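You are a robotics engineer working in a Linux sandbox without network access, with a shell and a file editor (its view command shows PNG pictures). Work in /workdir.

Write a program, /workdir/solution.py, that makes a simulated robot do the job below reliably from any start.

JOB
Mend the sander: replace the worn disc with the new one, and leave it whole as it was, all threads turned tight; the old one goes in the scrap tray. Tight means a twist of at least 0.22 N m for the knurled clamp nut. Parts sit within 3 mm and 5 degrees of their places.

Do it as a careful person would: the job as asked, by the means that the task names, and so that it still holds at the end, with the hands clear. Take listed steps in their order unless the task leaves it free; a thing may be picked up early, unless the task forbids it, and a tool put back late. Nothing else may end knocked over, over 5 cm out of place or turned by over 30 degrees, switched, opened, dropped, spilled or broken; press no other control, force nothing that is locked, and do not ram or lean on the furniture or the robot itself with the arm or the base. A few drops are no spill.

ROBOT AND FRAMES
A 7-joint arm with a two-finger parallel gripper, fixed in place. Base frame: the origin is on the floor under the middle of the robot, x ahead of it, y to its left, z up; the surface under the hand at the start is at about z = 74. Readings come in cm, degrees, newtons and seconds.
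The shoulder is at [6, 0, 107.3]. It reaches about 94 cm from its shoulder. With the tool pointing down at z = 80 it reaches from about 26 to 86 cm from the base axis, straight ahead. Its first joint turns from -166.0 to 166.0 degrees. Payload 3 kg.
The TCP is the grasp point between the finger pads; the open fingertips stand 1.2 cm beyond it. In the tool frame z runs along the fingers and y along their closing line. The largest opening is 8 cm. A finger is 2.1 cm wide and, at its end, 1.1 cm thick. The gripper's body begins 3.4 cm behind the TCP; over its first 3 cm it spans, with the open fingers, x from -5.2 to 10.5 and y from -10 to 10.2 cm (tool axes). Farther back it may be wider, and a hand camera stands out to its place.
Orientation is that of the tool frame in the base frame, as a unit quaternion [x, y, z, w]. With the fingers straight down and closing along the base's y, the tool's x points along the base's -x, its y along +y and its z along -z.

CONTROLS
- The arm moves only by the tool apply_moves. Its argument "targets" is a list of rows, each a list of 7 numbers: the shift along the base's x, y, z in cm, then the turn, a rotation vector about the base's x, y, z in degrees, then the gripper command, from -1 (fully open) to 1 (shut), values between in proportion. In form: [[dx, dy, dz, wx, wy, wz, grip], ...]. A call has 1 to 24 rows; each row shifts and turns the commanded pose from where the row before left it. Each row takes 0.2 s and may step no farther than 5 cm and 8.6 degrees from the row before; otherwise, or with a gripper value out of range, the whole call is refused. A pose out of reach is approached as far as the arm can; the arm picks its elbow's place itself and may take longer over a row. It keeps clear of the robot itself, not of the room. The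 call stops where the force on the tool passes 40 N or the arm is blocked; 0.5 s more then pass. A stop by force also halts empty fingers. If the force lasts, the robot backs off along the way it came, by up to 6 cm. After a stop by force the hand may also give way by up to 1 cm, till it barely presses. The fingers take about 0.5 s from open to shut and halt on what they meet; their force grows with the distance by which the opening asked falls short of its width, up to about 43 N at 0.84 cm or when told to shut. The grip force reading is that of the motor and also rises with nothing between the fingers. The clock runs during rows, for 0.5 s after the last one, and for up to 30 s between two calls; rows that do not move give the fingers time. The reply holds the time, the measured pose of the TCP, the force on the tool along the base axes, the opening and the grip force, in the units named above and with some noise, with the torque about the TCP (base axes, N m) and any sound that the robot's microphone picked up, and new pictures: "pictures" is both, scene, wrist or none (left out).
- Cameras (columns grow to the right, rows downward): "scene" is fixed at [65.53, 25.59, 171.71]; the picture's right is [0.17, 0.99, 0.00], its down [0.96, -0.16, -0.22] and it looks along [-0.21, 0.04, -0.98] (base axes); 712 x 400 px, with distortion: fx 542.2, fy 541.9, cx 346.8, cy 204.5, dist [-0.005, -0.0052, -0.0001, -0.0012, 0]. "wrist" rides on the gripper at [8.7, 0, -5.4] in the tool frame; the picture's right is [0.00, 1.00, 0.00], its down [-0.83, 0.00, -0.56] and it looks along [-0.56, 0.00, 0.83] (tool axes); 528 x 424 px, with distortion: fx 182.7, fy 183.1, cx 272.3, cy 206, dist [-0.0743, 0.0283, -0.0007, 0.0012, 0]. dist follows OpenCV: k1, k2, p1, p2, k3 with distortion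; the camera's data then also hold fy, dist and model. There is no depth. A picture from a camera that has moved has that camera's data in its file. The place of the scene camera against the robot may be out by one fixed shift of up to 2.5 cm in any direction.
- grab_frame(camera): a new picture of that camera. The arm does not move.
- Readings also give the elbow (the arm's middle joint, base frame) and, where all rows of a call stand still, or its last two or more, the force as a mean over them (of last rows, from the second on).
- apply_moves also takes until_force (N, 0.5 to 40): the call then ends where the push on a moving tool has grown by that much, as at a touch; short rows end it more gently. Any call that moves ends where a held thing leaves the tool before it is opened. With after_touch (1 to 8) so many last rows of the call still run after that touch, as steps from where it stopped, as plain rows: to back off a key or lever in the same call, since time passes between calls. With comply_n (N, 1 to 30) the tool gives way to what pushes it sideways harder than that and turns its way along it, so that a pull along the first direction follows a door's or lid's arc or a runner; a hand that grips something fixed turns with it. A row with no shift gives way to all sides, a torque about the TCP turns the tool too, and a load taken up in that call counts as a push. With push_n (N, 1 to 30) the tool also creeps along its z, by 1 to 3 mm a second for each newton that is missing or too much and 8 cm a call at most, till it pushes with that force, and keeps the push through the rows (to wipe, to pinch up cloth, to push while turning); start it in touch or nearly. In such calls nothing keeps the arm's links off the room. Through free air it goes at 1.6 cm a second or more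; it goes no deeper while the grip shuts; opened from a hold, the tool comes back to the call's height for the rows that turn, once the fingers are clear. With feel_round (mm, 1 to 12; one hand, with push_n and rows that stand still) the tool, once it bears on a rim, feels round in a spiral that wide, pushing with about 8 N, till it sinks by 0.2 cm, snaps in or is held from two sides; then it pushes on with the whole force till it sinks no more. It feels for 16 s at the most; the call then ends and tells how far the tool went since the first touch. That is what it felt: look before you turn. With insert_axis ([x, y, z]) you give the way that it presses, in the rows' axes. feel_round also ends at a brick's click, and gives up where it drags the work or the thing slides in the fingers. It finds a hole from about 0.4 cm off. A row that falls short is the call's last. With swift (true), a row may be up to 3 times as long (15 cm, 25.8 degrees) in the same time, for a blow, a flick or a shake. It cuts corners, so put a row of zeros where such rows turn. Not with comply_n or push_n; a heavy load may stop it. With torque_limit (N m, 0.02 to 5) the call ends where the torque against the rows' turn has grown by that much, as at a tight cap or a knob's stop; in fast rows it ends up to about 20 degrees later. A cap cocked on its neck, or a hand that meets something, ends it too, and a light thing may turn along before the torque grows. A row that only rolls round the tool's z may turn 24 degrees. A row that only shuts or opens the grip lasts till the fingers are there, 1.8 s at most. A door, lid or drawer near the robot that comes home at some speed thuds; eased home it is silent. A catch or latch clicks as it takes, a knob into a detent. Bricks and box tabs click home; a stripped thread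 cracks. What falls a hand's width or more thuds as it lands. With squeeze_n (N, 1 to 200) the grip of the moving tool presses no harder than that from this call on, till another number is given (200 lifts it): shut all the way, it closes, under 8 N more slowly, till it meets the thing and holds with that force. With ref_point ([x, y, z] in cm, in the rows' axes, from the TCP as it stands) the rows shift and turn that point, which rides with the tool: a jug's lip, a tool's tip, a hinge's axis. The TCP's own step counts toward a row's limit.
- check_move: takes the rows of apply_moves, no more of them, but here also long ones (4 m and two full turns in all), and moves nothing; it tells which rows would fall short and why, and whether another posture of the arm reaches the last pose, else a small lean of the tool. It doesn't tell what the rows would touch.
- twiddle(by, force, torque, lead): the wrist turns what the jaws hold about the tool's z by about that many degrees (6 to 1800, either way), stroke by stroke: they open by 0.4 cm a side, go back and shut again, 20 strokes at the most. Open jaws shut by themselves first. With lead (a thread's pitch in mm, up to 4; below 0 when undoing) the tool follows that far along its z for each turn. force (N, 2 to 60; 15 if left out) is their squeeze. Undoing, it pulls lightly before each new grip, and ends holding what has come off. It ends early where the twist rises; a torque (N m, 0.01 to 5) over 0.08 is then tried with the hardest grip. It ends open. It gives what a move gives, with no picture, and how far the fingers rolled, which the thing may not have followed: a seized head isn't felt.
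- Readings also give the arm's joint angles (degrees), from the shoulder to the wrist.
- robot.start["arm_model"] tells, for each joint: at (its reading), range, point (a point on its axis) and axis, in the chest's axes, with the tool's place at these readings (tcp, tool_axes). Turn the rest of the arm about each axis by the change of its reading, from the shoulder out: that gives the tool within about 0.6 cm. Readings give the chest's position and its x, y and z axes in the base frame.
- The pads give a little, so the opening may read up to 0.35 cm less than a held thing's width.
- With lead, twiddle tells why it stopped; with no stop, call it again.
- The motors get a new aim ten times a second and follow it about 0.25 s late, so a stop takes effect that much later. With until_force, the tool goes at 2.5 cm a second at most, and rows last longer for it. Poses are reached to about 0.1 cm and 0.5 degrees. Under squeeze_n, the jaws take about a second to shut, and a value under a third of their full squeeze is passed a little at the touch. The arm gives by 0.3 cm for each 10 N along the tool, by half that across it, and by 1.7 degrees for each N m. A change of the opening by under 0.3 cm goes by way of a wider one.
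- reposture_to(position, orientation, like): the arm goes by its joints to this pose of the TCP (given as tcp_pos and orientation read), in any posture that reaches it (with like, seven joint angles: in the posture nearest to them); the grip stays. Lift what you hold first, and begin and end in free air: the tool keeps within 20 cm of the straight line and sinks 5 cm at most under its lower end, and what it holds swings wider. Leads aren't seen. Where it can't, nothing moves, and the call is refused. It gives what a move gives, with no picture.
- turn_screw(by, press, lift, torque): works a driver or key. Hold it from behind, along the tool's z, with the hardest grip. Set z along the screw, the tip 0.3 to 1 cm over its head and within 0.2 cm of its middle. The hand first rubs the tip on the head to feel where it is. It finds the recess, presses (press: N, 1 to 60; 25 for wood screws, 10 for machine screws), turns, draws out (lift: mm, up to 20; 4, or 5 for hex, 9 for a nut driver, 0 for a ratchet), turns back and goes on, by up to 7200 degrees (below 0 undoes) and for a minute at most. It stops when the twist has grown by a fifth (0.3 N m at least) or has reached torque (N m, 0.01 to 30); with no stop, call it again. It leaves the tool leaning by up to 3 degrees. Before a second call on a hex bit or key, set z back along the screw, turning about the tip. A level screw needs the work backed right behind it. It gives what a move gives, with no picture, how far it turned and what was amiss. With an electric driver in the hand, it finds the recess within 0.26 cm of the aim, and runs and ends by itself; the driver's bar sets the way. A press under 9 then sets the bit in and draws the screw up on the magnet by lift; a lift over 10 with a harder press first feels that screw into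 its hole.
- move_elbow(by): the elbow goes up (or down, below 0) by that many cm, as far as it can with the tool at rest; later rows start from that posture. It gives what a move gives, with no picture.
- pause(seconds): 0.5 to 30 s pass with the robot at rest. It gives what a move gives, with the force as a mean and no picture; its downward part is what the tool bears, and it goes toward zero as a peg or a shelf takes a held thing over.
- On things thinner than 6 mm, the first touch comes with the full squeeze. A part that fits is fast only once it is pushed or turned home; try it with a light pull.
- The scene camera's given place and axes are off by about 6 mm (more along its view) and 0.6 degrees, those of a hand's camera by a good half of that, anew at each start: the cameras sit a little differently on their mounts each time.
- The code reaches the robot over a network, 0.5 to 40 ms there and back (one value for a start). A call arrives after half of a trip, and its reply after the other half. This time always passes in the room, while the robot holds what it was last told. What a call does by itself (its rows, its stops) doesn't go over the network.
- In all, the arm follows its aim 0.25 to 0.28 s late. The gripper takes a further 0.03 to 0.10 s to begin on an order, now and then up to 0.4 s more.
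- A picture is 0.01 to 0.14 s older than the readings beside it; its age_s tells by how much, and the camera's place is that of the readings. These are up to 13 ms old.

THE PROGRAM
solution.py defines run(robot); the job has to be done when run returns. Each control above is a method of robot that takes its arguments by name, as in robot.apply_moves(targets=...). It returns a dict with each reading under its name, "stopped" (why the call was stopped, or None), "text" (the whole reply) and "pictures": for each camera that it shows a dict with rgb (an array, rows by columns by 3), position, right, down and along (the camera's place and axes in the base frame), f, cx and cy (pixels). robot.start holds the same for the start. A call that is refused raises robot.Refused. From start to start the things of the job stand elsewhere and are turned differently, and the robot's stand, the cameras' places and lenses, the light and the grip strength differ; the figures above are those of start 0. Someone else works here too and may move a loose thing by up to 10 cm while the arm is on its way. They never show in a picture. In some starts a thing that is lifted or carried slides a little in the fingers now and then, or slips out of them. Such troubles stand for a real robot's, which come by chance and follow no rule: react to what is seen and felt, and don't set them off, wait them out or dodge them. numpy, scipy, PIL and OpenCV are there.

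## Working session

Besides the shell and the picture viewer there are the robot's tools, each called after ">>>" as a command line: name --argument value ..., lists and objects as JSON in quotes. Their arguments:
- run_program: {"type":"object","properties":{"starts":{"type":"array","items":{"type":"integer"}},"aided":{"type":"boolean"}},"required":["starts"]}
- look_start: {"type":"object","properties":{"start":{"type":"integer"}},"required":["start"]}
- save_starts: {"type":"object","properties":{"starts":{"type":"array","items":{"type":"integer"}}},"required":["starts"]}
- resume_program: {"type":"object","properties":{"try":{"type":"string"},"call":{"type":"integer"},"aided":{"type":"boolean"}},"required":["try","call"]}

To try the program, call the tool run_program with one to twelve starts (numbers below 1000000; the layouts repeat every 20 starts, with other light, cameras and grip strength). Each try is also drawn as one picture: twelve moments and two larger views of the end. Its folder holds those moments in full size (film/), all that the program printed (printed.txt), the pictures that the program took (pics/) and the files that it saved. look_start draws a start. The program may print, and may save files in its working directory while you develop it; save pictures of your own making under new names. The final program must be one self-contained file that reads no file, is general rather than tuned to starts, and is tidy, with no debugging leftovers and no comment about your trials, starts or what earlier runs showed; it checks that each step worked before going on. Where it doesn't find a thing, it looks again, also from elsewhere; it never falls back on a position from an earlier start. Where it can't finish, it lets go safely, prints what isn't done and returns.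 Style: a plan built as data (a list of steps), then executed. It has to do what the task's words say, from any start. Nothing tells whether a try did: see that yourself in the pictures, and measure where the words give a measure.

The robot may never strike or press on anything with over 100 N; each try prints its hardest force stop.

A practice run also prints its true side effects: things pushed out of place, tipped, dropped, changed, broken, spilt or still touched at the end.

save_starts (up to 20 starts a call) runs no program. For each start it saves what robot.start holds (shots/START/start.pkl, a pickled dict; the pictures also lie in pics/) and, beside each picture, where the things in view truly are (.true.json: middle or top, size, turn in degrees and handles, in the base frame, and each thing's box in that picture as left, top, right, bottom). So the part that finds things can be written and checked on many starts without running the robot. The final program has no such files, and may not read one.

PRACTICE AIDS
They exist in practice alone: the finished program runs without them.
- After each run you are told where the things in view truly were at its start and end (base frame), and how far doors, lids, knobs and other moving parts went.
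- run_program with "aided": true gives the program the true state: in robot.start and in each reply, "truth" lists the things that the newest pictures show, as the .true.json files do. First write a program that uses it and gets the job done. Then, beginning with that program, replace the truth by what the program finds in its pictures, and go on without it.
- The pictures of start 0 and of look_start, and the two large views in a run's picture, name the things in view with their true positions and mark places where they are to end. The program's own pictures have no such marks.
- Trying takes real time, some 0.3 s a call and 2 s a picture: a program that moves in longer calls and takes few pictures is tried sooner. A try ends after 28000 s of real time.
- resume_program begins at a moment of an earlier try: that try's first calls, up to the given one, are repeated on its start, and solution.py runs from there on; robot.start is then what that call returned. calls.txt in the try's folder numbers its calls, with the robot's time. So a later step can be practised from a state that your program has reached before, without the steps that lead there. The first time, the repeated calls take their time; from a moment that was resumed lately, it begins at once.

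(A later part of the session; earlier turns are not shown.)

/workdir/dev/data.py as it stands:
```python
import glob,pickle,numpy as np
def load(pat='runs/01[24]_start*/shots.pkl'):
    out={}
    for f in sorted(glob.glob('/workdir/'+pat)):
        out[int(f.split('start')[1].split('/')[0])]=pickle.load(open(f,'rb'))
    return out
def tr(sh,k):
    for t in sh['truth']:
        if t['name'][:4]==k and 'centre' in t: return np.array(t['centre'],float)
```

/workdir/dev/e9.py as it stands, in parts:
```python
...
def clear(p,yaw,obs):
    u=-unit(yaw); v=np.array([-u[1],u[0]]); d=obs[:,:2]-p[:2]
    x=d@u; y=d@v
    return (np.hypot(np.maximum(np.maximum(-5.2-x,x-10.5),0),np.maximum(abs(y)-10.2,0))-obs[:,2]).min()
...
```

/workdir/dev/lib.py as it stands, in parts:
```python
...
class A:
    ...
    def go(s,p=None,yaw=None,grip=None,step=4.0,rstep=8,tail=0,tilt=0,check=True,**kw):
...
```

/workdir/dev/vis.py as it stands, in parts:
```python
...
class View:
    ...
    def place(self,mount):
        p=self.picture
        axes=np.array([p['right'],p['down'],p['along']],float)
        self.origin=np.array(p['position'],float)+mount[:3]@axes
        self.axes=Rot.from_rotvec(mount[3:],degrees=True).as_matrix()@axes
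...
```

View /workdir/dev/v.png

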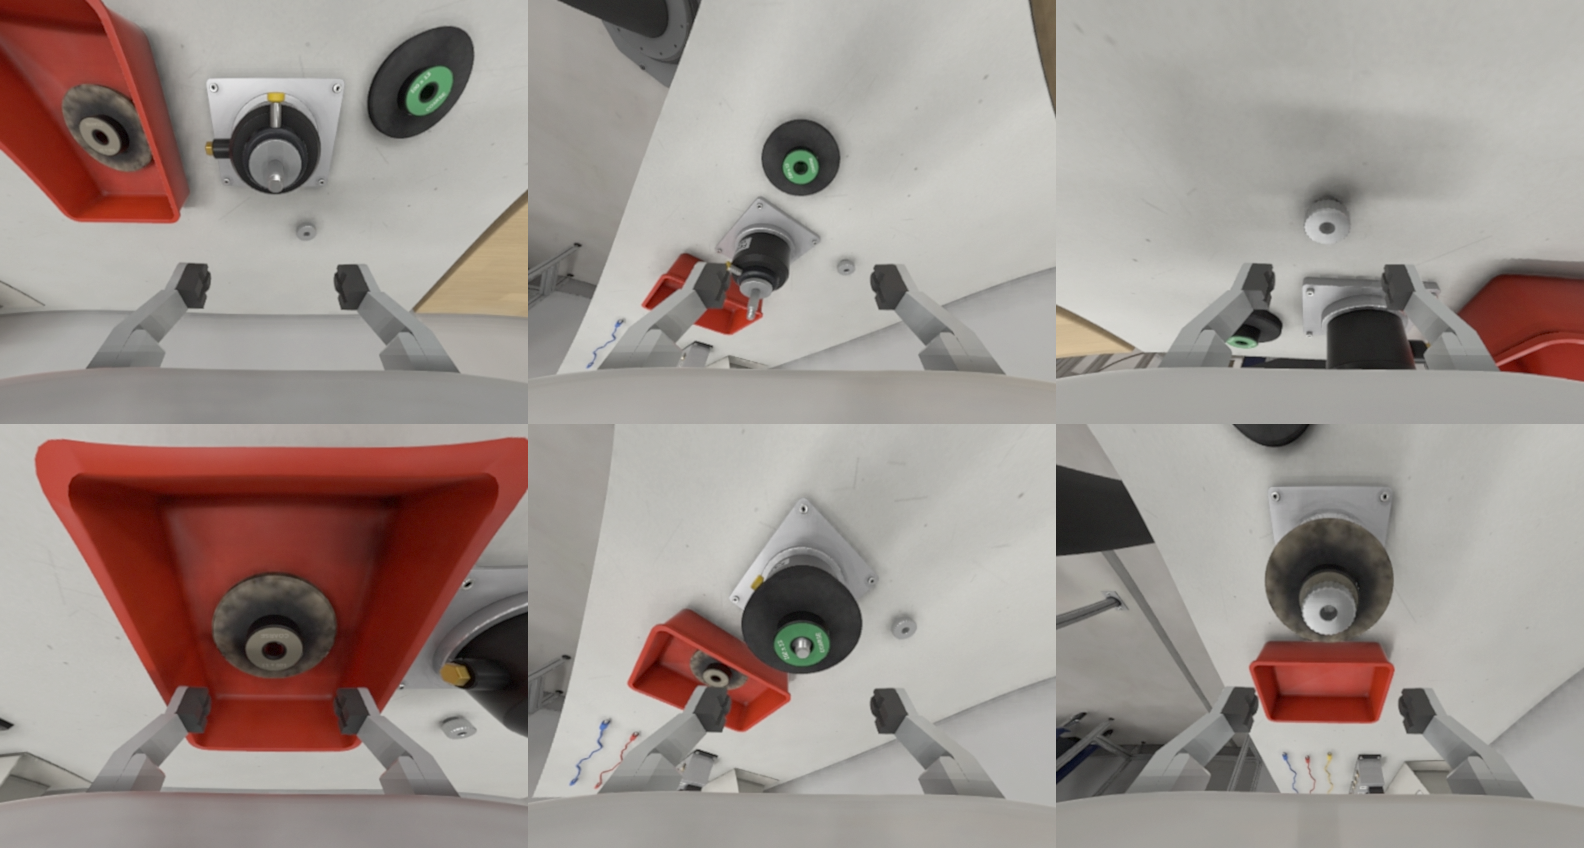

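```bash
mkdir -p /workdir/dev/src; cd /workdir/dev/src; cat > 1_head.py <<'E'
"""Mend the sander: swap its worn disc for the new one and turn the clamp nut tight.

Lengths are in cm and angles in degrees, in the robot's base frame. The job is the list
PLAN at the end of this file; every step checks its own outcome and raises Setback if it
went wrong, upon which the hand is made safe and the step begins again by looking.
"""
from collections import namedtuple

import cv2
import numpy as np
from scipy.ndimage import gaussian_filter1d
from scipy.optimize import least_squares, minimize
from scipy.spatial.transform import Rotation

# The parts
DISC_RADIUS, DISC_HEIGHT, PLATE_THICKNESS, HUB_RADIUS = 5.0, 2.8, 1.15, 2.2
LABEL_INNER, LABEL_OUTER = 0.92, 2.09
NUT_RADIUS, NUT_HEIGHT, NUT_BORE, PITCH = 1.65, 1.8, 0.55, 0.15
TRAY_WIDTH, TRAY_LENGTH = 15.0, 20.0
BODY_RADIUS, BASE_HALF_WIDTH = 4.4, 7.0

# Heights, corrected as a whole by a touch on the nut (see Arm.datum)
BENCH = 74.0
BASE_TOP, TRAY_FLOOR, TRAY_RIM = BENCH + 0.8, BENCH + 0.4, BENCH + 6.0
SEAT, SPINDLE_TIP = BENCH + 9.4, BENCH + 13.2
NUT_SEAT = SEAT + DISC_HEIGHT
NUT_TOP = NUT_SEAT + NUT_HEIGHT
TRAVEL = NUT_TOP + 5.0

# The robot
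FINGERTIP, WIDEST = 1.2, 8.0
ARM_LENGTH, WRIST_HEIGHT, WRIST_OFFSET = 71.9, 20.7, 8.8
YAW_RANGE = (-95.0, 185.0)  # about the direction in which the arm reaches out

TIGHT = 0.36  # N m, leaving a margin over the 0.22 that are asked for
ATTEMPTS = 7

UP = np.array([0.0, 0.0, 1.0])
POINTING_DOWN = Rotation.from_quat([0, 1, 0, 0])

Pose = namedtuple("Pose", "foot axis")  # the middle of a part's underside, and its own "up"
Fixture = namedtuple("Fixture", "centre heading")


class Setback(Exception):
    """A step went otherwise than planned."""


# ---------------------------------------------------------------- geometry

def direction(angle):
    angle = np.radians(angle)
    return np.stack([np.cos(angle), np.sin(angle), np.zeros_like(angle)], axis=-1)


def bearing(vector):
    return np.degrees(np.arctan2(vector[..., 1], vector[..., 0]))


def spokes(count):
    return direction(np.arange(count) * 360.0 / count)


def at_height(point, z):
    return np.array([point[0], point[1], z], float)


def apart(a, b):
    """Distance as seen from above."""
    return np.linalg.norm((a - b)[..., :2], axis=-1)


def normalised(vectors):
    return vectors / np.maximum(np.linalg.norm(vectors, axis=-1, keepdims=True), 1e-9)


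def dot(a, b):
    return np.sum(a * b, axis=-1)


def tilt(axis):
    return np.degrees(np.arccos(np.clip(axis[..., 2], -1, 1)))


def spokes_round(axes, count):
    """Unit vectors at right angles to each axis: (..., count, 3)."""
    first = normalised(np.cross(axes, [0.8, 0.6, 0.01]))[..., None, :]
    second = np.cross(axes[..., None, :], first)
    flat = spokes(count)
    return first * flat[:, :1] + second * flat[:, 1:2]


def cylinder(pose, radius, heights, count=24):
    ring = pose.foot + radius * spokes_round(pose.axis, count)
    return np.concatenate([ring + height * pose.axis for height in heights])


def grid(centre, half_width, step):
    offsets = np.arange(-half_width, half_width + step / 2, step)
    x, y = np.meshgrid(offsets, offsets)
    return centre + np.stack([x, y, np.zeros_like(x)], axis=-1)


def rectangle(fixture, width, length, z, per_side=1):
    """Points on the outline of a level rectangle whose width lies along the heading."""
    across, along = direction(fixture.heading) * width / 2, direction(fixture.heading + 90) * length / 2
    corners = at_height(fixture.centre, z) + np.array([across + along, along - across, -across - along, across - along])
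    return np.linspace(corners, np.roll(corners, -1, axis=0), per_side, endpoint=False).reshape(-1, 3)


def outside(points, fixture, width, length):
    """How far points lie outside such a rectangle, seen from above (below 0: inside)."""
    offsets = points - fixture.centre
    return np.maximum(abs(offsets @ direction(fixture.heading)) - width / 2,
                      abs(offsets @ direction(fixture.heading + 90)) - length / 2)


def ramp(values, zero, one):
    return np.clip((values - zero) / (one - zero), 0, 1)


E
cat > 2_view.py <<'E'
# ---------------------------------------------------------------- pictures

class View:
    """A picture, its colour classes (0 to 1 for each pixel) and the camera that took it."""

    def __init__(self, picture, datum=0.0, mount=np.zeros(6), fingertip=None):
        self.picture, self.datum = picture, datum
        self.remount(mount)
        rgb = picture["rgb"].astype(np.float32)
        if fingertip is not None:
            rgb = rgb[:int(self.project(fingertip)[1]) - 6]
        pixels = rgb[::4, ::4].reshape(-1, 3)
        pixels = pixels[np.argsort(np.ptp(pixels, axis=1) / (pixels.max(axis=1) + 1))[:len(pixels) * 2 // 3]]
        white = np.median(pixels[pixels.sum(axis=1) >= np.median(pixels.sum(axis=1))], axis=0)
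        r, g, b = np.moveaxis(rgb / np.maximum(white, 1), 2, 0)
        self.light = (r + g + b) / 3
        redness, yellowness = (r - g) / (self.light + 0.1), (g - b) / (self.light + 0.1)
        self.red = ramp(redness, 0.4, 0.7) * ramp(yellowness, 0.45, 0.3)
        self.green = ramp(redness, -0.15, -0.4)
        self.yellow = ramp(yellowness, 0.3, 0.5) * ramp(redness, -0.1, 0.1)
        self.dark = ramp(self.light, 0.34, 0.24) * ramp(redness, 0.6, 0.3)
        self.brown = (ramp(cv2.GaussianBlur(yellowness, (0, 0), 1.0), 0.025, 0.06) * ramp(abs(redness), 0.3, 0.2)
                      * ramp(self.light, 0.7, 0.55))
        self.grey = 1 - np.max([self.red, self.green, self.yellow, self.dark, self.brown], axis=0)

    def remount(self, mount):
        """Corrects the camera's stated place by a shift and a turn, both in its own axes."""
        axes = np.array([self.picture[name] for name in ("right", "down", "along")], float)
        self.origin = np.array(self.picture["position"], float) - self.datum * UP + mount[:3] @ axes
        self.axes = Rotation.from_rotvec(mount[3:], degrees=True).as_matrix() @ axes

    def project(self, points):
        lens = self.picture
        local = (points - self.origin) @ self.axes.T
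        x, y = (np.clip(local[..., i] / np.maximum(local[..., 2], 1e-3), -2.5, 2.5) for i in (0, 1))
        k1, k2, p1, p2, k3 = lens.get("dist", np.zeros(5))
        rr = x * x + y * y
        radial = 1 + rr * (k1 + rr * (k2 + rr * k3))
        u = x * radial + 2 * p1 * x * y + p2 * (rr + 2 * x * x)
        v = y * radial + 2 * p2 * x * y + p1 * (rr + 2 * y * y)
        return np.stack([lens["f"] * u + lens["cx"], lens.get("fy", lens["f"]) * v + lens["cy"]], axis=-1)

    def scale(self, point):
        """Pixels to the cm at a point."""
        return self.picture["f"] / np.linalg.norm(point - self.origin)

    def sample(self, image, points, beyond=0.0):
        pixels = self.project(points).astype(np.float32).reshape(-1, points.shape[-2], 2)
        values = cv2.remap(image, pixels, None, cv2.INTER_LINEAR, borderValue=(beyond,) * 4)
        return values.reshape(points.shape[:-1] + image.shape[2:])

    def silhouette(self, points):
        """The pixels that the convex hull of some points covers."""
        mask = np.zeros_like(self.light)
        hull = cv2.convexHull(np.round(np.clip(self.project(points), -2000, 2000) * 16).astype(np.int32))
        return cv2.fillConvexPoly(mask, hull, 1.0, shift=4)


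def match_rings(view, pattern, centre, half_width):
    """Where level rings of colour, each (colour, radius, height), are best seen: (score, place)."""
    places = grid(at_height(centre, 0), half_width, 0.5)
    score = np.ones(places.shape[:2])
    for colour, radius, height in pattern:
        score *= np.mean([view.sample(getattr(view, colour), places + radius * spoke + height * UP)
                          for spoke in spokes(12)], axis=0)
    best = np.unravel_index(score.argmax(), score.shape)
    peak = (score >= 0.7 * score[best]) & (apart(places, places[best]) < 1.5)
    return score[best], places[peak].mean(axis=0)


SANDER_PATTERN = (("grey", 1.1, NUT_TOP), ("dark", 3.0, SEAT + PLATE_THICKNESS), ("brown", 4.4, SEAT + PLATE_THICKNESS))
NEW_DISC_PATTERN = (("green", 1.5, BENCH + DISC_HEIGHT), ("dark", 4.0, BENCH + PLATE_THICKNESS), ("grey", 6.2, BENCH))


def sander_heading(views, axis):
    """The direction of the brass air inlet; the yellow lock knob is a quarter turn clockwise of it."""
    headings = np.arange(0.0, 360.0, 2.0)
    inlets = at_height(axis, BENCH + 4.5) + 7.0 * direction(headings)
    knobs = at_height(axis, BENCH + 8.0) + 5.4 * direction(headings - 90)
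    seen = sum(view.sample(cv2.GaussianBlur(view.yellow, (0, 0), 0.4 * view.scale(inlets[0])), places)
               for view in views for places in (inlets, knobs))
    return headings[seen.argmax()]


def fit_tray(views, near):
    """Fits a box to the largest red patch within sight of a place; None if there is none."""
    places = grid(at_height(near, TRAY_RIM - 1), 45, 0.5)
    red = max((view.sample(view.red, places) > 0.5 for view in views), key=np.sum)
    count, labels, stats, _ = cv2.connectedComponentsWithStats(red.astype(np.uint8))
    if count < 2:
        return None
    patch = places[labels == 1 + stats[1:, cv2.CC_STAT_AREA].argmax()]
    middle, _, turn = cv2.minAreaRect(patch[:, :2].astype(np.float32))

    def outlines(x):
        tray = Fixture(at_height(x, BENCH), x[2])
        corners = np.r_[rectangle(tray, TRAY_WIDTH, TRAY_LENGTH, TRAY_RIM),
                        rectangle(tray, TRAY_WIDTH - 1, TRAY_LENGTH - 1, BENCH)]
        return [view.silhouette(corners) for view in views]

    def misfit(x):
        return -sum(np.sum(mask * (view.red - view.grey)) for view, mask in zip(views, outlines(x)))

    guesses = [np.array([*middle, turn + quarter]) for quarter in (0, 90)]
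    best = min((minimize(misfit, guess, method="Nelder-Mead", options=dict(
        initial_simplex=guess + np.diag([2, 2, 6], 1)[:, 1:], xatol=0.1, fatol=np.inf)) for guess in guesses),
        key=lambda result: result.fun)
    if -best.fun <= 0.5 * sum(mask.sum() for mask in outlines(best.x)):
        return None
    return Fixture(at_height(best.x, BENCH), best.x[2])


def edge_rays(view, centre, circle, window):
    """Rays, in the camera's axes, to the edge of a level circle, sought within a window of its radius.

    A circle is (image, radius, height, the sign of the step outwards, whether only its far side shows).
    """
    image, radius, height, sign, far_side_only = circle
    centre, outwards = at_height(centre, height), spokes(48)
    if far_side_only:
        outwards = outwards[outwards @ (view.origin - centre) < radius]
    step = 0.25 / view.scale(centre)
    reach = min(window, 0.6 * radius) + 8 * step
    radii = radius + np.arange(-reach, reach, step)
    profiles = view.sample(getattr(view, image), centre + outwards[:, None] * radii[:, None], np.nan)
    slopes = np.nan_to_num(sign * gaussian_filter1d(profiles, 3, axis=1, order=1, mode="nearest"))[:, 7:-7]
    peak = slopes.argmax(axis=1)
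    inner = np.clip(peak, 1, slopes.shape[1] - 2)
    before, top, after = (slopes[np.arange(len(peak)), inner + i] for i in (-1, 0, 1))
    found = radii[7:-7][inner] + step * 0.5 * (before - after) / np.minimum(before - 2 * top + after, -1e-9)
    rays = (centre + outwards * found[:, None] - view.origin) @ view.axes.T
    return rays[(peak == inner) & (top > 0.003)]


def fit_circles(views, centre, circles, calibrate=False):
    """The common centre of level circles; with calibrate, also the hand camera's true mount."""
    mount_spread = np.array([0.3, 0.3, 0.3, 0.35, 0.35, 0.35])
    x = np.r_[centre[:2], [circle[1] for circle in circles], np.zeros(6 * calibrate)]
    nominal = x.copy()

    def residuals(x, edges):
        if calibrate:
            for view in views:
                view.remount(x[-6:])
        errors = [(x - nominal)[2:2 + len(circles)], 0.5 * x[-6:] / mount_spread * calibrate]
        for view, index, rays in edges:
            middle, rays = at_height(x, circles[index][2]), rays @ view.axes
            hits = view.origin + rays * (middle[2] - view.origin[2]) / rays[:, 2:]
            errors.append((apart(hits, middle) - x[2 + index]) * view.scale(middle))
        return np.concatenate(errors)

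    for window in (0.8, 0.4, 0.25, 0.15):
        edges = [(view, index, edge_rays(view, x, circle, window))
                 for view in views for index, circle in enumerate(circles)]
        if sum(len(rays) for _, _, rays in edges) < 16 * len(views):
            raise Setback("the outline is not clear enough to be measured")
        x = least_squares(residuals, x, args=(edges,), loss="soft_l1", f_scale=0.4).x
        residuals(x, edges)
    return at_height(x, centre[2]), x[2 + len(circles):]


SANDER_CIRCLES = (("light", DISC_RADIUS, SEAT + PLATE_THICKNESS, 1, True),
                  ("light", NUT_RADIUS, NUT_TOP, -1, True), ("light", NUT_BORE, NUT_TOP, 1, False))


E
cat > /workdir/dev/t1.py <<'E'
import sys,glob,json,time; sys.path.insert(0,'/workdir/dev')
from data import *
exec(''.join(open(f).read() for f in sorted(glob.glob('/workdir/dev/src/[12]_*.py'))))
np.set_printoptions(precision=2,suppress=True,linewidth=200)
def mk(pic,tcp,quat,cam,mount=np.zeros(6)):
    return View(pic,0,mount,np.array(tcp)+Rotation.from_quat(quat).apply([1.05,0,1.2]) if cam=='wrist' else None)
if __name__=='__main__':
  for i in range(20):
    s=pickle.load(open(f'/workdir/shots/{i}/start.pkl','rb')); T={t['name'][:4]:np.array(t.get('centre',t.get('top'))) for t in json.load(open(f'/workdir/shots/{i}/pics/000_scene.true.json'))['things']}
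    o=''
    for cam in('scene','wrist'):
        v=mk(s['pictures'][cam],s['tcp_pos'],s['orientation'],cam); t0=time.time()
        sc,p=match_rings(v,SANDER_PATTERN,np.array([30,0,0]),80); o+=' | %s %.2f err %.1f t%.1f'%(cam,sc,apart(p,T['worn']),time.time()-t0)
        sc,p=match_rings(v,NEW_DISC_PATTERN,T['worn'],40); o+=' new %.2f err %.1f'%(sc,apart(p,T['new ']))
    print(i,o)
  for s,S in load().items():
    V=[mk(x['pic'],x['tcp'],x['quat'],'wrist') for x in S if x['tag'] in('sander','survey') and x['cam']=='wrist']
    w=tr(S[0],'worn'); t=[t for t in S[0]['truth'] if t['name'][:4]=='scra'][0]
    sc,p=match_rings(V[0],SANDER_PATTERN,w,10)
    c,m=fit_circles(V,p,SANDER_CIRCLES,True); t0=time.time(); y=fit_tray(V[:1],c); t0=time.time()-t0; y2=fit_tray(V,c)
    s2,p2=match_rings(V[0],NEW_DISC_PATTERN,w,40)
    print(s,'%.2f'%sc,(p-w)[:2],(c-w)[:2],m,sander_heading(V,c),(y.centre-t['top'])[:2],(y2.centre-t['top'])[:2],'%.0f t%.1f'%((y.heading-t['yaw']+90)%180-90,t0),'%.2f'%s2,(p2-tr(S[0],'new '))[:2])
E
python /workdir/dev/t1.py
```

```text
0  | scene 1.00 err 0.7 t0.8 new 0.99 err 0.9 | wrist 0.62 err 0.5 t0.5 new 1.00 err 0.4
1  | scene 1.00 err 1.3 t0.7 new 0.99 err 1.0 | wrist 0.03 err 40.7 t0.7 new 0.00 err 71.0
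2  | scene 0.94 err 0.6 t0.6 new 0.98 err 0.3 | wrist 0.62 err 0.2 t0.6 new 0.98 err 0.5
3  | scene 1.00 err 1.9 t0.7 new 0.98 err 2.0 | wrist 0.67 err 0.3 t0.7 new 0.80 err 0.4
4  | scene 0.89 err 0.4 t0.7 new 1.00 err 0.7 | wrist 0.07 err 9.2 t0.7 new 0.99 err 0.7
5  | scene 1.00 err 1.2 t0.6 new 1.00 err 1.1 | wrist 0.61 err 0.5 t0.6 new 1.00 err 0.6
6  | scene 1.00 err 1.6 t0.7 new 0.98 err 1.4 | wrist 0.77 err 0.5 t0.6 new 0.98 err 0.3
7  | scene 0.99 err 1.1 t0.7 new 0.99 err 0.9 | wrist 0.61 err 0.4 t0.6 new 0.99 err 0.5
8  | scene 1.00 err 0.4 t0.7 new 0.99 err 0.4 | wrist 0.67 err 0.6 t0.7 new 0.99 err 0.6
9  | scene 1.00 err 1.7 t0.7 new 0.97 err 1.8 | wrist 0.07 err 8.4 t0.7 new 0.92 err 0.7
10  | scene 0.99 err 1.5 t0.6 new 0.97 err 1.5 | wrist 0.03 err 25.1 t0.5 new 0.38 err 0.7
11  | scene 0.80 err 2.7 t0.6 new 0.80 err 2.5 | wrist 0.82 err 0.2 t0.5 new 1.00 err 0.4
12  | scene 0.83 err 1.3 t0.5 new 0.99 err 1.6 | wrist 0.77 err 0.4 t0.6 new 1.00 err 0.4
13  | scene 0.99 err 1.6 t0.5 new 0.99 err 1.7 | wrist 0.58 err 0.2 t0.6 new 0.97 err 0.5
14  | scene 0.98 err 0.5 t0.6 new 0.99 err 0.5 | wrist 0.74 err 0.3 t0.6 new 1.00 err 0.4
15  | scene 0.97 err 1.4 t0.5 new 0.98 err 1.3 | wrist 0.83 err 0.4 t0.6 new 0.99 err 0.2
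16  | scene 1.00 err 1.5 t0.6 new 0.99 err 1.6 | wrist 0.10 err 9.7 t0.6 new 0.00 err 71.0
17  | scene 0.97 err 2.2 t0.6 new 0.99 err 1.8 | wrist 0.70 err 0.7 t0.6 new 0.11 err 0.1
18  | scene 0.83 err 1.2 t0.6 new 1.00 err 1.4 | wrist 0.02 err 25.4 t0.6 new 0.31 err 0.5
19  | scene 1.00 err 1.2 t0.5 new 0.99 err 1.5 | wrist 0.60 err 0.6 t0.6 new 1.00 err 0.5
1 0.76 [-0.2 -0.4] [ 0.   -0.07] [-0.17  0.09  0.04  0.24 -0.5   0.05] 316.0 [ 0.14 -0.17] [ 0.3  -0.31] -1 t0.1 0.94 [ 0.04 -0.03]
2 0.73 [-0.14  0.  ] [-0.09  0.05] [ 0.06 -0.16  0.37  0.38  0.19  0.17] 314.0 [ 0.18 -0.22] [ 0.21 -0.33] -2 t0.2 0.99 [0.05 0.05]
3 0.79 [0.08 0.08] [-0.03  0.04] [-0.01 -0.32  0.19  0.39 -0.16  0.13] 314.0 [ 0.45 -0.11] [ 0.41 -0.29] -1 t0.2 0.99 [0.03 0.14]
4 0.81 [-0.25 -0.75] [ 0.   -0.03] [ 0.04  0.31 -0.14  0.33 -0.12  0.36] 316.0 [ 0.04 -0.21] [ 0.34 -0.34] -0 t0.2 0.99 [0.03 0.08]
10 0.73 [0.25 0.25] [-0.04 -0.1 ] [ 0.02 -0.29 -0.47 -0.24  0.14 -0.51] 314.0 [ 0.22 -0.23] [ 0.45 -0.42] -1 t0.2 0.98 [0.1 0.1]
11 0.71 [ 0.1 -0.2] [-0.09  0.04] [ 0.16 -0.18 -0.41  0.15 -0.06  0.01] 314.0 [ 0.18 -0.15] [ 0.26 -0.24] -1 t0.2 0.96 [0.  0.2]
12 0.76 [ 0.08 -0.42] [ 0.05 -0.02] [ 0.19  0.03  0.04  0.32 -0.18  0.05] 314.0 [ 0.2  -0.34] [ 0.27 -0.56] -1 t0.2 0.99 [0. 0.]
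13 0.74 [ 0.   -0.36] [ 0.02 -0.01] [ 0.15 -0.05  0.61  0.16 -0.26 -0.08] 314.0 [ 0.36 -0.18] [ 0.44 -0.36] -1 t0.2 1.00 [0. 0.]
14 0.75 [0.14 0.5 ] [-0.03  0.03] [-0.25 -0.39  0.53  0.16 -0.27  0.51] 316.0 [ 0.28 -0.19] [ 0.39 -0.15] -2 t0.2 1.00 [0.1 0. ]
15 0.78 [-0.5   0.12] [ 0.02 -0.03] [-0.23  0.11 -1.24  0.59 -0.13  0.01] 270.0 [ 0.17 -0.44] [-0.   -0.52] -1 t0.2 0.99 [ 0.  -0.1]
17 0.81 [-0.75 -0.75] [-0.67 -0.77] [-0.13 -0.55 -0.47  0.81 -0.2   0.  ] 316.0 [-0.62 -0.99] [0.15 0.07] -1 t0.2 1.00 [-0.6 -0.6]
5 0.74 [-0.08 -0.58] [-0.01  0.  ] [ 0.26  0.06  0.5   0.58 -0.11  0.11] 314.0 [ 0.22 -0.17] [ 0.31 -0.31] -1 t0.2 1.00 [0.1 0.2]
6 0.79 [-0.5  -0.25] [-0.1  -0.07] [ 0.04  0.32  0.24 -0.12  0.2  -0.22] 314.0 [ 0.1  -0.38] [ 0.11 -0.53] -1 t0.1 0.94 [-0.05  0.1 ]
7 0.72 [ 0.25 -0.25] [0.04 0.06] [ 0.1  -0.15 -0.69 -0.01 -0.24  0.02] 316.0 [ 0.37 -0.13] [ 0.43 -0.34] -0 t0.2 0.95 [ 0.1  -0.05]
8 0.76 [0.   0.25] [-0.02 -0.04] [-0.18 -0.12  0.2  -0.06  0.02 -0.17] 314.0 [ 0.22 -0.23] [ 0.33 -0.55] -2 t0.2 1.00 [0.  0.1]
9 0.67 [ 0.08 -0.42] [0.01 0.03] [ 0.15  0.12  0.17  0.18 -0.45 -0.3 ] 316.0 [0.22 0.  ] [ 0.41 -0.19] -1 t0.2 1.00 [ 0.25 -0.05]
```

```bash
cd /workdir/dev/src; cat > 3_parts.py <<'E'
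# ---------------------------------------------------------------- loose parts, lying any way up

def outline(view, middles, axes, radius, half_height, count=20):
    """Points on the outlines of many cylinders as a view sees them, and the way out of each."""
    sight = normalised(middles - view.origin)[:, None]
    radial, axes = spokes_round(axes, count), axes[:, None]
    outwards = normalised(np.cross(np.cross(axes, radial), sight))
    outwards *= np.sign(dot(outwards, radial))[..., None]
    return middles[:, None] + radius * radial + half_height * axes * np.sign(dot(outwards, axes))[..., None], outwards


def facing(view, middles, axes):
    return dot(axes, normalised(view.origin - middles))


class Part:
    """A round part of the job. Subclasses say how well pictures bear out a pose of it."""

    name = radius = height = middle = grip_height = grip_width = least_score = None

    def __init__(self):
        self.pose = None      # where it is known to lie
        self.last_seen = None

    def place(self, pose):
        self.pose, self.last_seen = pose, pose.foot + self.middle * pose.axis

    def score(self, views, evidence, middles, axes):
        """The mean fit over those views that have the place in their picture."""
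        fits = np.array([self.fit(view, found, middles, axes) for view, found in zip(views, evidence)])
        shown = np.array([view.sample(np.ones_like(view.light), middles[None])[0] for view in views])
        return (fits * shown).sum(axis=0) / np.maximum(shown.sum(axis=0), min(len(views), 1.5))

    def search(self, views, others, near, half_width):
        """The likeliest pose near a place, in any attitude: (score, pose)."""
        evidence = [self.evidence(view, others) for view in views]
        places = np.array([grid(at_height(near, z), half_width, 0.5) for z in np.arange(BENCH + 1, NUT_TOP + 2)])
        hints = sum(view.sample(self.hint(view, found, view.scale(at_height(near, BENCH + 2))), places)
                    for view, found in zip(views, evidence))
        results = []
        for _ in range(self.guesses):
            guess = places[np.unravel_index(hints.argmax(), hints.shape)]
            hints[np.linalg.norm((places - guess) * [1, 1, 0.4], axis=-1) < 0.6 * self.radius + 0.5] = -np.inf
            results.append(self.refine(views, evidence, guess))
        return max(results, key=lambda result: result[0])

    def refine(self, views, evidence, guess):
        """Breeds poses round a guess, keeping the best of each ever narrower generation."""
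        random = np.random.default_rng(0)
        middles = np.tile(guess, (40, 1))
        axes = np.r_[np.tile(UP, (8, 1)), normalised(random.normal(size=(32, 3)))]
        for spread in np.geomspace(0.3, 0.012, 14):
            middles = np.r_[middles, np.repeat(middles, 12, axis=0)
                            + random.normal(size=(480, 3)) * spread * self.radius * [1, 1, 1.5]]
            axes = np.r_[axes, normalised(np.repeat(axes, 12, axis=0) + random.normal(size=(480, 3)) * spread * 1.2)
                         * random.choice([1, 1, 1, -1], size=(480, 1))]
            lowest = BENCH - 0.2 + self.radius * np.hypot(axes[:, 0], axes[:, 1]) + self.middle * abs(axes[:, 2])
            middles[:, 2] = np.maximum(middles[:, 2], lowest)
            scores = self.score(views, evidence, middles, axes)
            best = np.argsort(-scores)[:40]
            middles, axes = middles[best], axes[best]
        return scores.max(), Pose(middles[0] - self.middle * axes[0], axes[0])

    def confirm(self, view, others):
        """The pose, shifted a little to where one picture shows it best; None if it is not there."""
        middles = grid(self.pose.foot + self.middle * self.pose.axis, 1.2, 0.1).reshape(-1, 3)
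        scores = self.score([view], [self.evidence(view, others)], middles, np.tile(self.pose.axis, (len(middles), 1)))
        if scores.max() < self.least_score:
            return None
        return Pose(middles[scores >= scores.max() - 0.02].mean(axis=0) - self.middle * self.pose.axis, self.pose.axis)


class Disc(Part):
    radius, height, middle = DISC_RADIUS, DISC_HEIGHT, PLATE_THICKNESS / 2
    grip_height, grip_width, opening = 2.75, 2 * HUB_RADIUS, 7.0
    guesses, least_score = 3, 0.5

    def __init__(self, name, colour):
        super().__init__()
        self.name, self.colour = name, colour

    def surface(self):
        return np.r_[cylinder(self.pose, DISC_RADIUS, (0, PLATE_THICKNESS)),
                     cylinder(self.pose, 3.6, (PLATE_THICKNESS,), 16), cylinder(self.pose, HUB_RADIUS, (DISC_HEIGHT,), 12)]

    def circles(self):
        top = self.pose.foot[2] + DISC_HEIGHT
        return (self.colour, LABEL_OUTER, top, -1, False), (self.colour, LABEL_INNER, top, 1, False)

    def evidence(self, view, others):
        """For each pixel, whether it shows the disc and whether the label: 1 yes, -1 no, 0 can't tell."""
        colour = getattr(view, self.colour)
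        taken = np.max([view.silhouette(points) for points in others], axis=0)
        body = np.maximum(colour, view.dark * (1 - taken)) - view.grey - 0.6 * view.red
        return cv2.GaussianBlur(body, (0, 0), 1.0), cv2.GaussianBlur(2 * colour - 1, (0, 0), 1.0)

    def hint(self, view, evidence, scale):
        body, label = np.maximum(evidence[0], 0), np.maximum(evidence[1], 0)
        return sum(cv2.GaussianBlur(image, (0, 0), 2 * scale) - cv2.GaussianBlur(image, (0, 0), 6 * scale)
                   for image in (body, label))

    def fit(self, view, evidence, middles, axes):
        body, label = evidence
        points, outwards = outline(view, middles, axes, DISC_RADIUS, self.middle)
        edge = (view.sample(body, points - 0.35 * outwards) - view.sample(body, points + 0.35 * outwards)).mean(axis=1) / 2
        ring = spokes_round(axes, 10)
        plate = view.sample(body, middles[:, None] + 3.6 * ring).mean(axis=1)
        hub_top = (middles + (DISC_HEIGHT - self.middle) * axes)[:, None] + 1.6 * ring
        hub = np.where(facing(view, middles, axes) > 0.15, view.sample(label, hub_top).mean(axis=1),
                       0.7 * view.sample(body, hub_top).mean(axis=1))
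        return 0.5 * edge + 0.25 * plate + 0.25 * hub


class Nut(Part):
    name = "clamp nut"
    radius, height, middle = NUT_RADIUS, NUT_HEIGHT, NUT_HEIGHT / 2
    grip_height, grip_width, opening = 1.6, 2 * NUT_RADIUS, 5.6
    guesses, least_score = 10, 0.35

    def surface(self):
        return cylinder(self.pose, NUT_RADIUS, (0, NUT_HEIGHT), 10)

    def circles(self):
        return (("light", NUT_BORE, self.pose.foot[2] + NUT_HEIGHT, 1, False),)

    def evidence(self, view, others):
        """The direction of the edge at each pixel, as a doubled angle, and the brightness."""
        shade = np.log(cv2.GaussianBlur(view.light, (0, 0), 0.9) + 0.05)
        down, right = np.gradient(shade)
        strength = right ** 2 + down ** 2 + 0.015 ** 2
        return np.dstack([right ** 2 - down ** 2, 2 * right * down]) / strength[..., None], shade

    def hint(self, view, evidence, scale):
        down, right = np.mgrid[-2.2 * scale:2.2 * scale, -2.2 * scale:2.2 * scale]
        distance = np.hypot(right, down) + 1e-6
        weight = ramp(distance, 2.2 * scale, 1.7 * scale) / (distance + 0.5 * scale) / distance ** 2 / scale
        roundness = (cv2.filter2D(evidence[0][..., 0], -1, weight * (right ** 2 - down ** 2))
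                     + cv2.filter2D(evidence[0][..., 1], -1, weight * 2 * right * down))
        return roundness * cv2.GaussianBlur(view.grey, (0, 0), scale)

    @staticmethod
    def edge_fit(view, directions, points):
        """How well the picture's edges run along closed curves of points."""
        pixels = view.project(points)
        right, down = np.moveaxis(normalised(np.roll(pixels, 1, axis=1) - np.roll(pixels, -1, axis=1)), -1, 0)
        seen = view.sample(directions, points)
        return seen[..., 0] * (down ** 2 - right ** 2) - seen[..., 1] * 2 * right * down

    def fit(self, view, evidence, middles, axes):
        directions, shade = evidence
        turned = facing(view, middles, axes)
        front = axes * np.sign(turned)[:, None] * self.middle
        face, ring = (middles + front)[:, None], spokes_round(axes, 16)
        rim = self.edge_fit(view, directions, face + NUT_RADIUS * ring).mean(axis=1)
        shows = ramp(dot(ring, normalised(view.origin - middles)[:, None]), 0.0, 0.2)
        back = (self.edge_fit(view, directions, (middles - front)[:, None] + NUT_RADIUS * ring) * shows).mean(axis=1)
        bore = self.edge_fit(view, directions, face + NUT_BORE * ring[:, ::2]).mean(axis=1)
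        contrast = view.sample(shade, face + 1.0 * ring[:, ::2]).min(axis=1) - view.sample(shade, face)[:, 0]
        grey = view.sample(view.grey, face + 1.1 * ring[:, ::2]).mean(axis=1)
        hole = ramp(abs(turned), 0.1, 0.4) * (0.25 * bore + 0.2 * ramp(contrast, 0.0, 0.2))
        return (0.45 * rim + 0.3 * back + hole) * (0.3 + 0.7 * grey)


E
cat > 4_arm.py <<'E'
# ---------------------------------------------------------------- the arm

class Attitude(namedtuple("Attitude", "yaw pitch roll")):
    """The hand's attitude. Yaw is the way its back faces, away from its camera; pitch and roll lean it."""

    def rotation(self):
        return (Rotation.from_euler("z", self.yaw, degrees=True)
                * Rotation.from_rotvec([self.roll, self.pitch, 0], degrees=True) * POINTING_DOWN)

    def backwards(self):
        """The direction from the fingertips to the wrist."""
        return self.rotation().apply(-UP)


def upright(yaw):
    return Attitude(yaw, 0.0, 0.0)


def box_distance(local, x, y, z):
    """The least distance of points in the tool's frame from a box, mirrored in y (below 0: inside it)."""
    gaps = np.stack([np.maximum(low - values, values - high) for values, (low, high)
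                     in zip((local[..., 0], abs(local[..., 1]), local[..., 2]), (x, y, z))], axis=-1)
    return (np.linalg.norm(np.maximum(gaps, 0), axis=-1) + np.minimum(gaps.max(axis=-1), 0)).min(axis=-1)


def clearance(position, axes, opening, obstacles):
    """The room that the hand's body and its fingers have from some points and from the bench."""
    local = (obstacles - position) @ axes
    half = opening / 2
    corners = np.array([[x, y, -2.6] for x in (-5.2, 10.5) for y in (-10.2, 10.2)])
    body = min(box_distance(local, (-5.2, 10.5), (-10.2, 10.2), (-25, -2.6)), position[2] + (corners @ axes[2]).min() - BENCH)
    tips = np.array([[x, y, FINGERTIP] for x in (-1.05, 1.05) for y in (-half - 1.1, half + 1.1)])
    fingers = min(box_distance(local, (-1.05, 1.05), (-half, half + 1.3), (-0.6, FINGERTIP)),
                  box_distance(local, (-1.2, 1.2), (-half, half + 2.4), (-3.4, -0.6)), position[2] + (tips @ axes[2]).min() - BENCH)
    return body, fingers


class Arm:
    """Moves the hand in straight lines and keeps watch over what it holds."""

    def __init__(self, robot):
        self.robot, self.reading = robot, robot.start
        self.shoulder = np.array(robot.start["chest position"]) + [6.0, 0.0, 0.0]
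        self.datum = 0.0          # how much higher the work stands than the heights above say
        self.mount = np.zeros(6)  # the correction of the hand camera's place
        self.grip = -1.0
        self.held_width = None

    @property
    def position(self):
        return np.array(self.reading["tcp_pos"], float) - self.datum * UP

    @property
    def rotation(self):
        return Rotation.from_quat(self.reading["orientation"])

    @property
    def attitude(self):
        turn = self.rotation * POINTING_DOWN.inv()
        yaw = 2 * np.degrees(np.arctan2(*turn.as_quat()[2:]))
        roll, pitch, _ = (Rotation.from_euler("z", -yaw, degrees=True) * turn).as_rotvec(degrees=True)
        by_wrist = self.outward(self.position) - self.reading["joint angles"][6]
        return Attitude(yaw + 360 * round((by_wrist - yaw) / 360), pitch, roll)

    def outward(self, point):
        return bearing(point - self.shoulder)

    def yaws(self, point, step):
        return self.outward(point) + np.arange(YAW_RANGE[0], YAW_RANGE[1] + 1, step)

    def slack(self, position, backwards=UP):
        """How much farther the arm could stretch from a pose."""
        flange = position + WRIST_HEIGHT * backwards - self.shoulder
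        along = flange @ backwards
        return ARM_LENGTH - np.hypot(along, np.linalg.norm(flange - along * backwards) - WRIST_OFFSET)

    def within_reach(self, position):
        """A position drawn in or out as far as the upright hand needs it."""
        outward = direction(self.outward(position))
        position = position + outward * max(0.0, 27.0 - apart(position, self.shoulder))
        while self.slack(position) < 3:
            position = position - outward
        return position

    def send(self, rows, **options):
        """Runs rows of shifts and turns; tells whether they were stopped."""
        targets = [[*map(float, row), self.grip] for row in rows]
        for first in range(0, len(targets), 24):
            self.reading = self.robot.apply_moves(targets=targets[first:first + 24], **options)
            if self.held_width and (self.reading["grip_width"] < 0.5 * self.held_width
                                    or "held thing" in (self.reading["stopped"] or "")):
                self.held_width = None
                raise Setback("it slipped out of the fingers")
            if self.reading["stopped"]:
                return True
        return False

    def rows_to(self, position, attitude, step):
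        start, shift = np.array(self.attitude), position - self.position
        change = np.array(attitude) - start
        count = int(max(np.linalg.norm(shift) / step, (abs(change[0]) + np.hypot(*change[1:])) / 8.0)) + 1
        rotations = [Attitude(*(start + change * i / count)).rotation() for i in range(count + 1)]
        return [[*shift / count, *(after * before.inv()).as_rotvec(degrees=True)]
                for before, after in zip(rotations, rotations[1:])]

    def move(self, position, attitude=None, step=4.0, **options):
        """Goes to a pose through free air."""
        attitude = attitude or self.attitude
        for _ in range(2):
            if self.send(self.rows_to(position, attitude, step) + [np.zeros(6)], **options):
                raise Setback("the hand met something on its way")
            if np.linalg.norm(self.position - position) < 0.8 and abs(self.attitude.yaw - attitude.yaw) < 3:
                return
        raise Setback("the arm fell short of its aim")

    def settle(self, position, attitude):
        """Takes out the last millimetres of error."""
        for _ in range(5):
            if np.all(abs(self.position - position) <= (0.04, 0.04, 0.08)):
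                break
            self.send(self.rows_to(position, attitude, 1.0) + [np.zeros(6)] * 2)

    def feel(self, shift, force, step=0.15):
        """Shifts the hand gently until it meets that force; tells whether it did."""
        count = int(np.linalg.norm(shift) / step) + 1
        return self.send([[*shift / count, 0, 0, 0]] * count + [np.zeros(6)], until_force=force)

    def screw(self, angle, step, **options):
        """Turns about the vertical, anticlockwise from above, following the thread's lead."""
        count = int(np.ceil(abs(angle) / step))
        return self.send([[0, 0, PITCH * angle / 360 / count, 0, 0, angle / count]] * count + [np.zeros(6)], **options)

    def open(self, width=WIDEST):
        self.held_width, self.grip = None, 1 - 2 * width / WIDEST
        self.send([np.zeros(6)] * 3)

    def shut(self, width, tolerance=0.45):
        """Grips a thing of about that width."""
        self.grip = 1.0
        self.send([np.zeros(6)] * 3)
        if abs(self.reading["grip_width"] + 0.1 - width) > tolerance:
            raise Setback("the fingers did not close on it squarely")
        self.held_width = self.reading["grip_width"]

    def view(self, camera="wrist"):
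        picture = self.robot.grab_frame(camera=camera)["pictures"][camera]
        if camera == "scene":
            return View(picture, self.datum)
        return View(picture, self.datum, self.mount, self.position + self.rotation.apply([1.05, 0, FINGERTIP]))


E
cat > 5_job.py <<'E'
# ---------------------------------------------------------------- the job

Grasp = namedtuple("Grasp", "position attitude opening width")
Load = namedtuple("Load", "part foot axis square")  # foot and axis in the tool's frame


class Job:
    def __init__(self, robot):
        self.arm = Arm(robot)
        self.sander = self.tray = self.load = None
        self.nut, self.worn, self.new = Nut(), Disc("worn disc", "brown"), Disc("new disc", "green")
        self.nut_on_thread = True

    # ------------------------------------------------------------ what stands where

    def on_axis(self, z):
        return at_height(self.sander.centre, z)

    def sander_shapes(self):
        """The sander's dark parts, each as points of a convex body."""
        foot, heading = self.on_axis(BENCH), self.sander.heading
        return [cylinder(Pose(foot, UP), BODY_RADIUS, np.arange(1.0, 8.1)),
                cylinder(Pose(foot, UP), 2.6, (SEAT - BENCH,), 12),
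                cylinder(Pose(foot + 4.5 * UP, direction(heading)), 1.0, np.arange(3.5, 7.6), 6),
                cylinder(Pose(foot + 8.0 * UP, direction(heading - 90)), 0.8, np.arange(3.0, 6.1), 6)]

    def others(self, part):
        return self.sander_shapes() + [other.surface() for other in (self.nut, self.worn, self.new)
                                       if other is not part and other.pose]

    def obstacles(self, part):
        side = 2 * BASE_HALF_WIDTH
        return np.concatenate(self.others(part) + [
            np.linspace(self.on_axis(SEAT), self.on_axis(SPINDLE_TIP), 5), rectangle(self.sander, side, side, BASE_TOP, 12),
            *(rectangle(self.tray, TRAY_WIDTH, TRAY_LENGTH, z, 16) for z in np.arange(TRAY_RIM, BENCH, -1.5))])

    def on_spindle(self, part):
        return apart(part.pose.foot, self.sander.centre) < 0.6 and tilt(part.pose.axis) < 10

    # ------------------------------------------------------------ looking

    def rise(self, z=TRAVEL):
        """Draws the hand back along its fingers, up to where it can travel."""
        arm = self.arm
        backwards = arm.attitude.backwards()
        if arm.position[2] < z - 0.5:
            if arm.feel(backwards * min(2.0, z - arm.position[2]), force=12, step=0.4):
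                raise Setback("the hand is caught on something")
            arm.move(arm.position + backwards * (z - arm.position[2]) / backwards[2], step=2.5)

    def look_round(self, place, z, short, count):
        """Pictures of a place from all sides, with the hand so far short of it."""
        self.rise()
        yaws = self.arm.outward(place) + np.linspace(-90, 270, count, endpoint=False)
        views = []
        for yaw in sorted(yaws, reverse=bool(self.arm.attitude.yaw > yaws.mean())):
            self.arm.move(self.arm.within_reach(at_height(place, z) - short * direction(yaw)), upright(yaw))
            views.append(self.arm.view())
        return views

    def overview(self, place):
        self.rise()
        outward = self.arm.outward(place)
        self.arm.move(self.arm.within_reach(at_height(place, TRAVEL + 11) - 6 * direction(outward)), upright(outward))
        return self.arm.view()

    def locate(self, part):
        """Looks for a part where it was last seen, then all round the sander."""
        ring = self.sander.centre + 20 * direction(self.sander.heading + np.arange(0, 360, 60))
        for place in [part.last_seen, *sorted(ring, key=lambda point: apart(point, part.last_seen))]:
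            for _ in range(2):
                views = self.look_round(place, TRAVEL + 1, 3, 4)
                score, pose = part.search(views, self.others(part), place, 18)
                middle = pose.foot + part.middle * pose.axis
                if score < 0.7 * part.least_score or apart(middle, place) < 6:
                    break
                place = middle
            if score >= part.least_score:
                self.tray = fit_tray(views, self.tray.centre) or self.tray
                if tilt(pose.axis) < 12 and abs(pose.foot[2] - BENCH) < 0.5:
                    pose = Pose(at_height(middle, BENCH), UP)
                return part.place(pose)
        raise Setback(f"the {part.name} is not to be seen")

    def look_again(self, part):
        view = self.arm.view()
        pose = part.confirm(view, self.others(part))
        if pose is None:
            part.pose = None
            raise Setback(f"the {part.name} is not where it was")
        part.place(pose)
        return view

    # ------------------------------------------------------------ picking up and laying down

    def best_grasp(self, part):
        """Of the ways to grip a part as it lies, the one with room to spare and the least lean."""
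        foot, axis = part.pose
        obstacles = self.obstacles(part)
        obstacles = obstacles[np.linalg.norm(np.cross(obstacles - foot, axis), axis=1) > 1.0]
        leans = [(pitch, roll) for pitch in (0, 8, -8, 16, -16, 24, 32, 40, 48) for roll in (0, 8, -8, 16, -16, 24, -24)]
        best, best_merit = None, -np.inf
        for attitude in (Attitude(yaw, *lean) for yaw in self.arm.yaws(foot, 10) for lean in leans):
            axes = attitude.rotation().as_matrix()
            closing, backwards = axes[:, 1], -axes[:, 2]
            skew, side_on = np.degrees(np.arcsin(abs(closing @ axis))), abs(backwards @ axis)
            if skew < 9 and backwards @ axis > 0.9:
                position, opening, width = foot + part.grip_height * axis, part.opening, part.grip_width
                misfit = skew + 0.5 * np.degrees(np.arccos(min(side_on, 1)))
            elif skew > 62 and isinstance(part, Disc):
                position = foot + part.middle * axis + 4.0 * normalised(backwards - (backwards @ axis) * axis)
                opening, width, misfit = 4.0, PLATE_THICKNESS, 90 - skew
            else:
                continue
            body, fingers = clearance(position, axes, opening, obstacles)
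            slack = min(self.arm.slack(position + way * backwards, backwards) for way in (0, 16))
            merit = (min(body, 2.5) + 3 * min(fingers, 0.3) - misfit / 8 - tilt(backwards) / 16
                     - abs(attitude.yaw - self.arm.outward(foot) - np.mean(YAW_RANGE)) / 300)
            if body > 0.2 and fingers > -0.2 and slack > 1.5 and merit > best_merit:
                best, best_merit = Grasp(position, attitude, opening, width), merit
        if best is None:
            part.pose = None
            raise Setback(f"the {part.name} lies so that the hand cannot grip it")
        return best

    def pick_up(self, part):
        arm = self.arm
        if part.pose is None:
            self.locate(part)
        grasp = self.best_grasp(part)
        offset, backwards = grasp.position - part.pose.foot, grasp.attitude.backwards()
        self.rise()
        arm.grip = 1 - 2 * grasp.opening / WIDEST
        views = []
        for way in (max((TRAVEL - grasp.position[2]) / backwards[2], 7.0), 6.0):
            arm.move(part.pose.foot + offset + way * backwards, grasp.attitude, step=3.0)
            views.append(self.look_again(part))
        level = tilt(part.pose.axis) == 0
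        if level and self.on_spindle(part):
            part.place(Pose(self.on_axis(part.pose.foot[2]), UP))
        elif level:
            part.place(Pose(fit_circles(views, part.pose.foot, part.circles())[0], UP))
        (foot, axis), part.pose = part.pose, None
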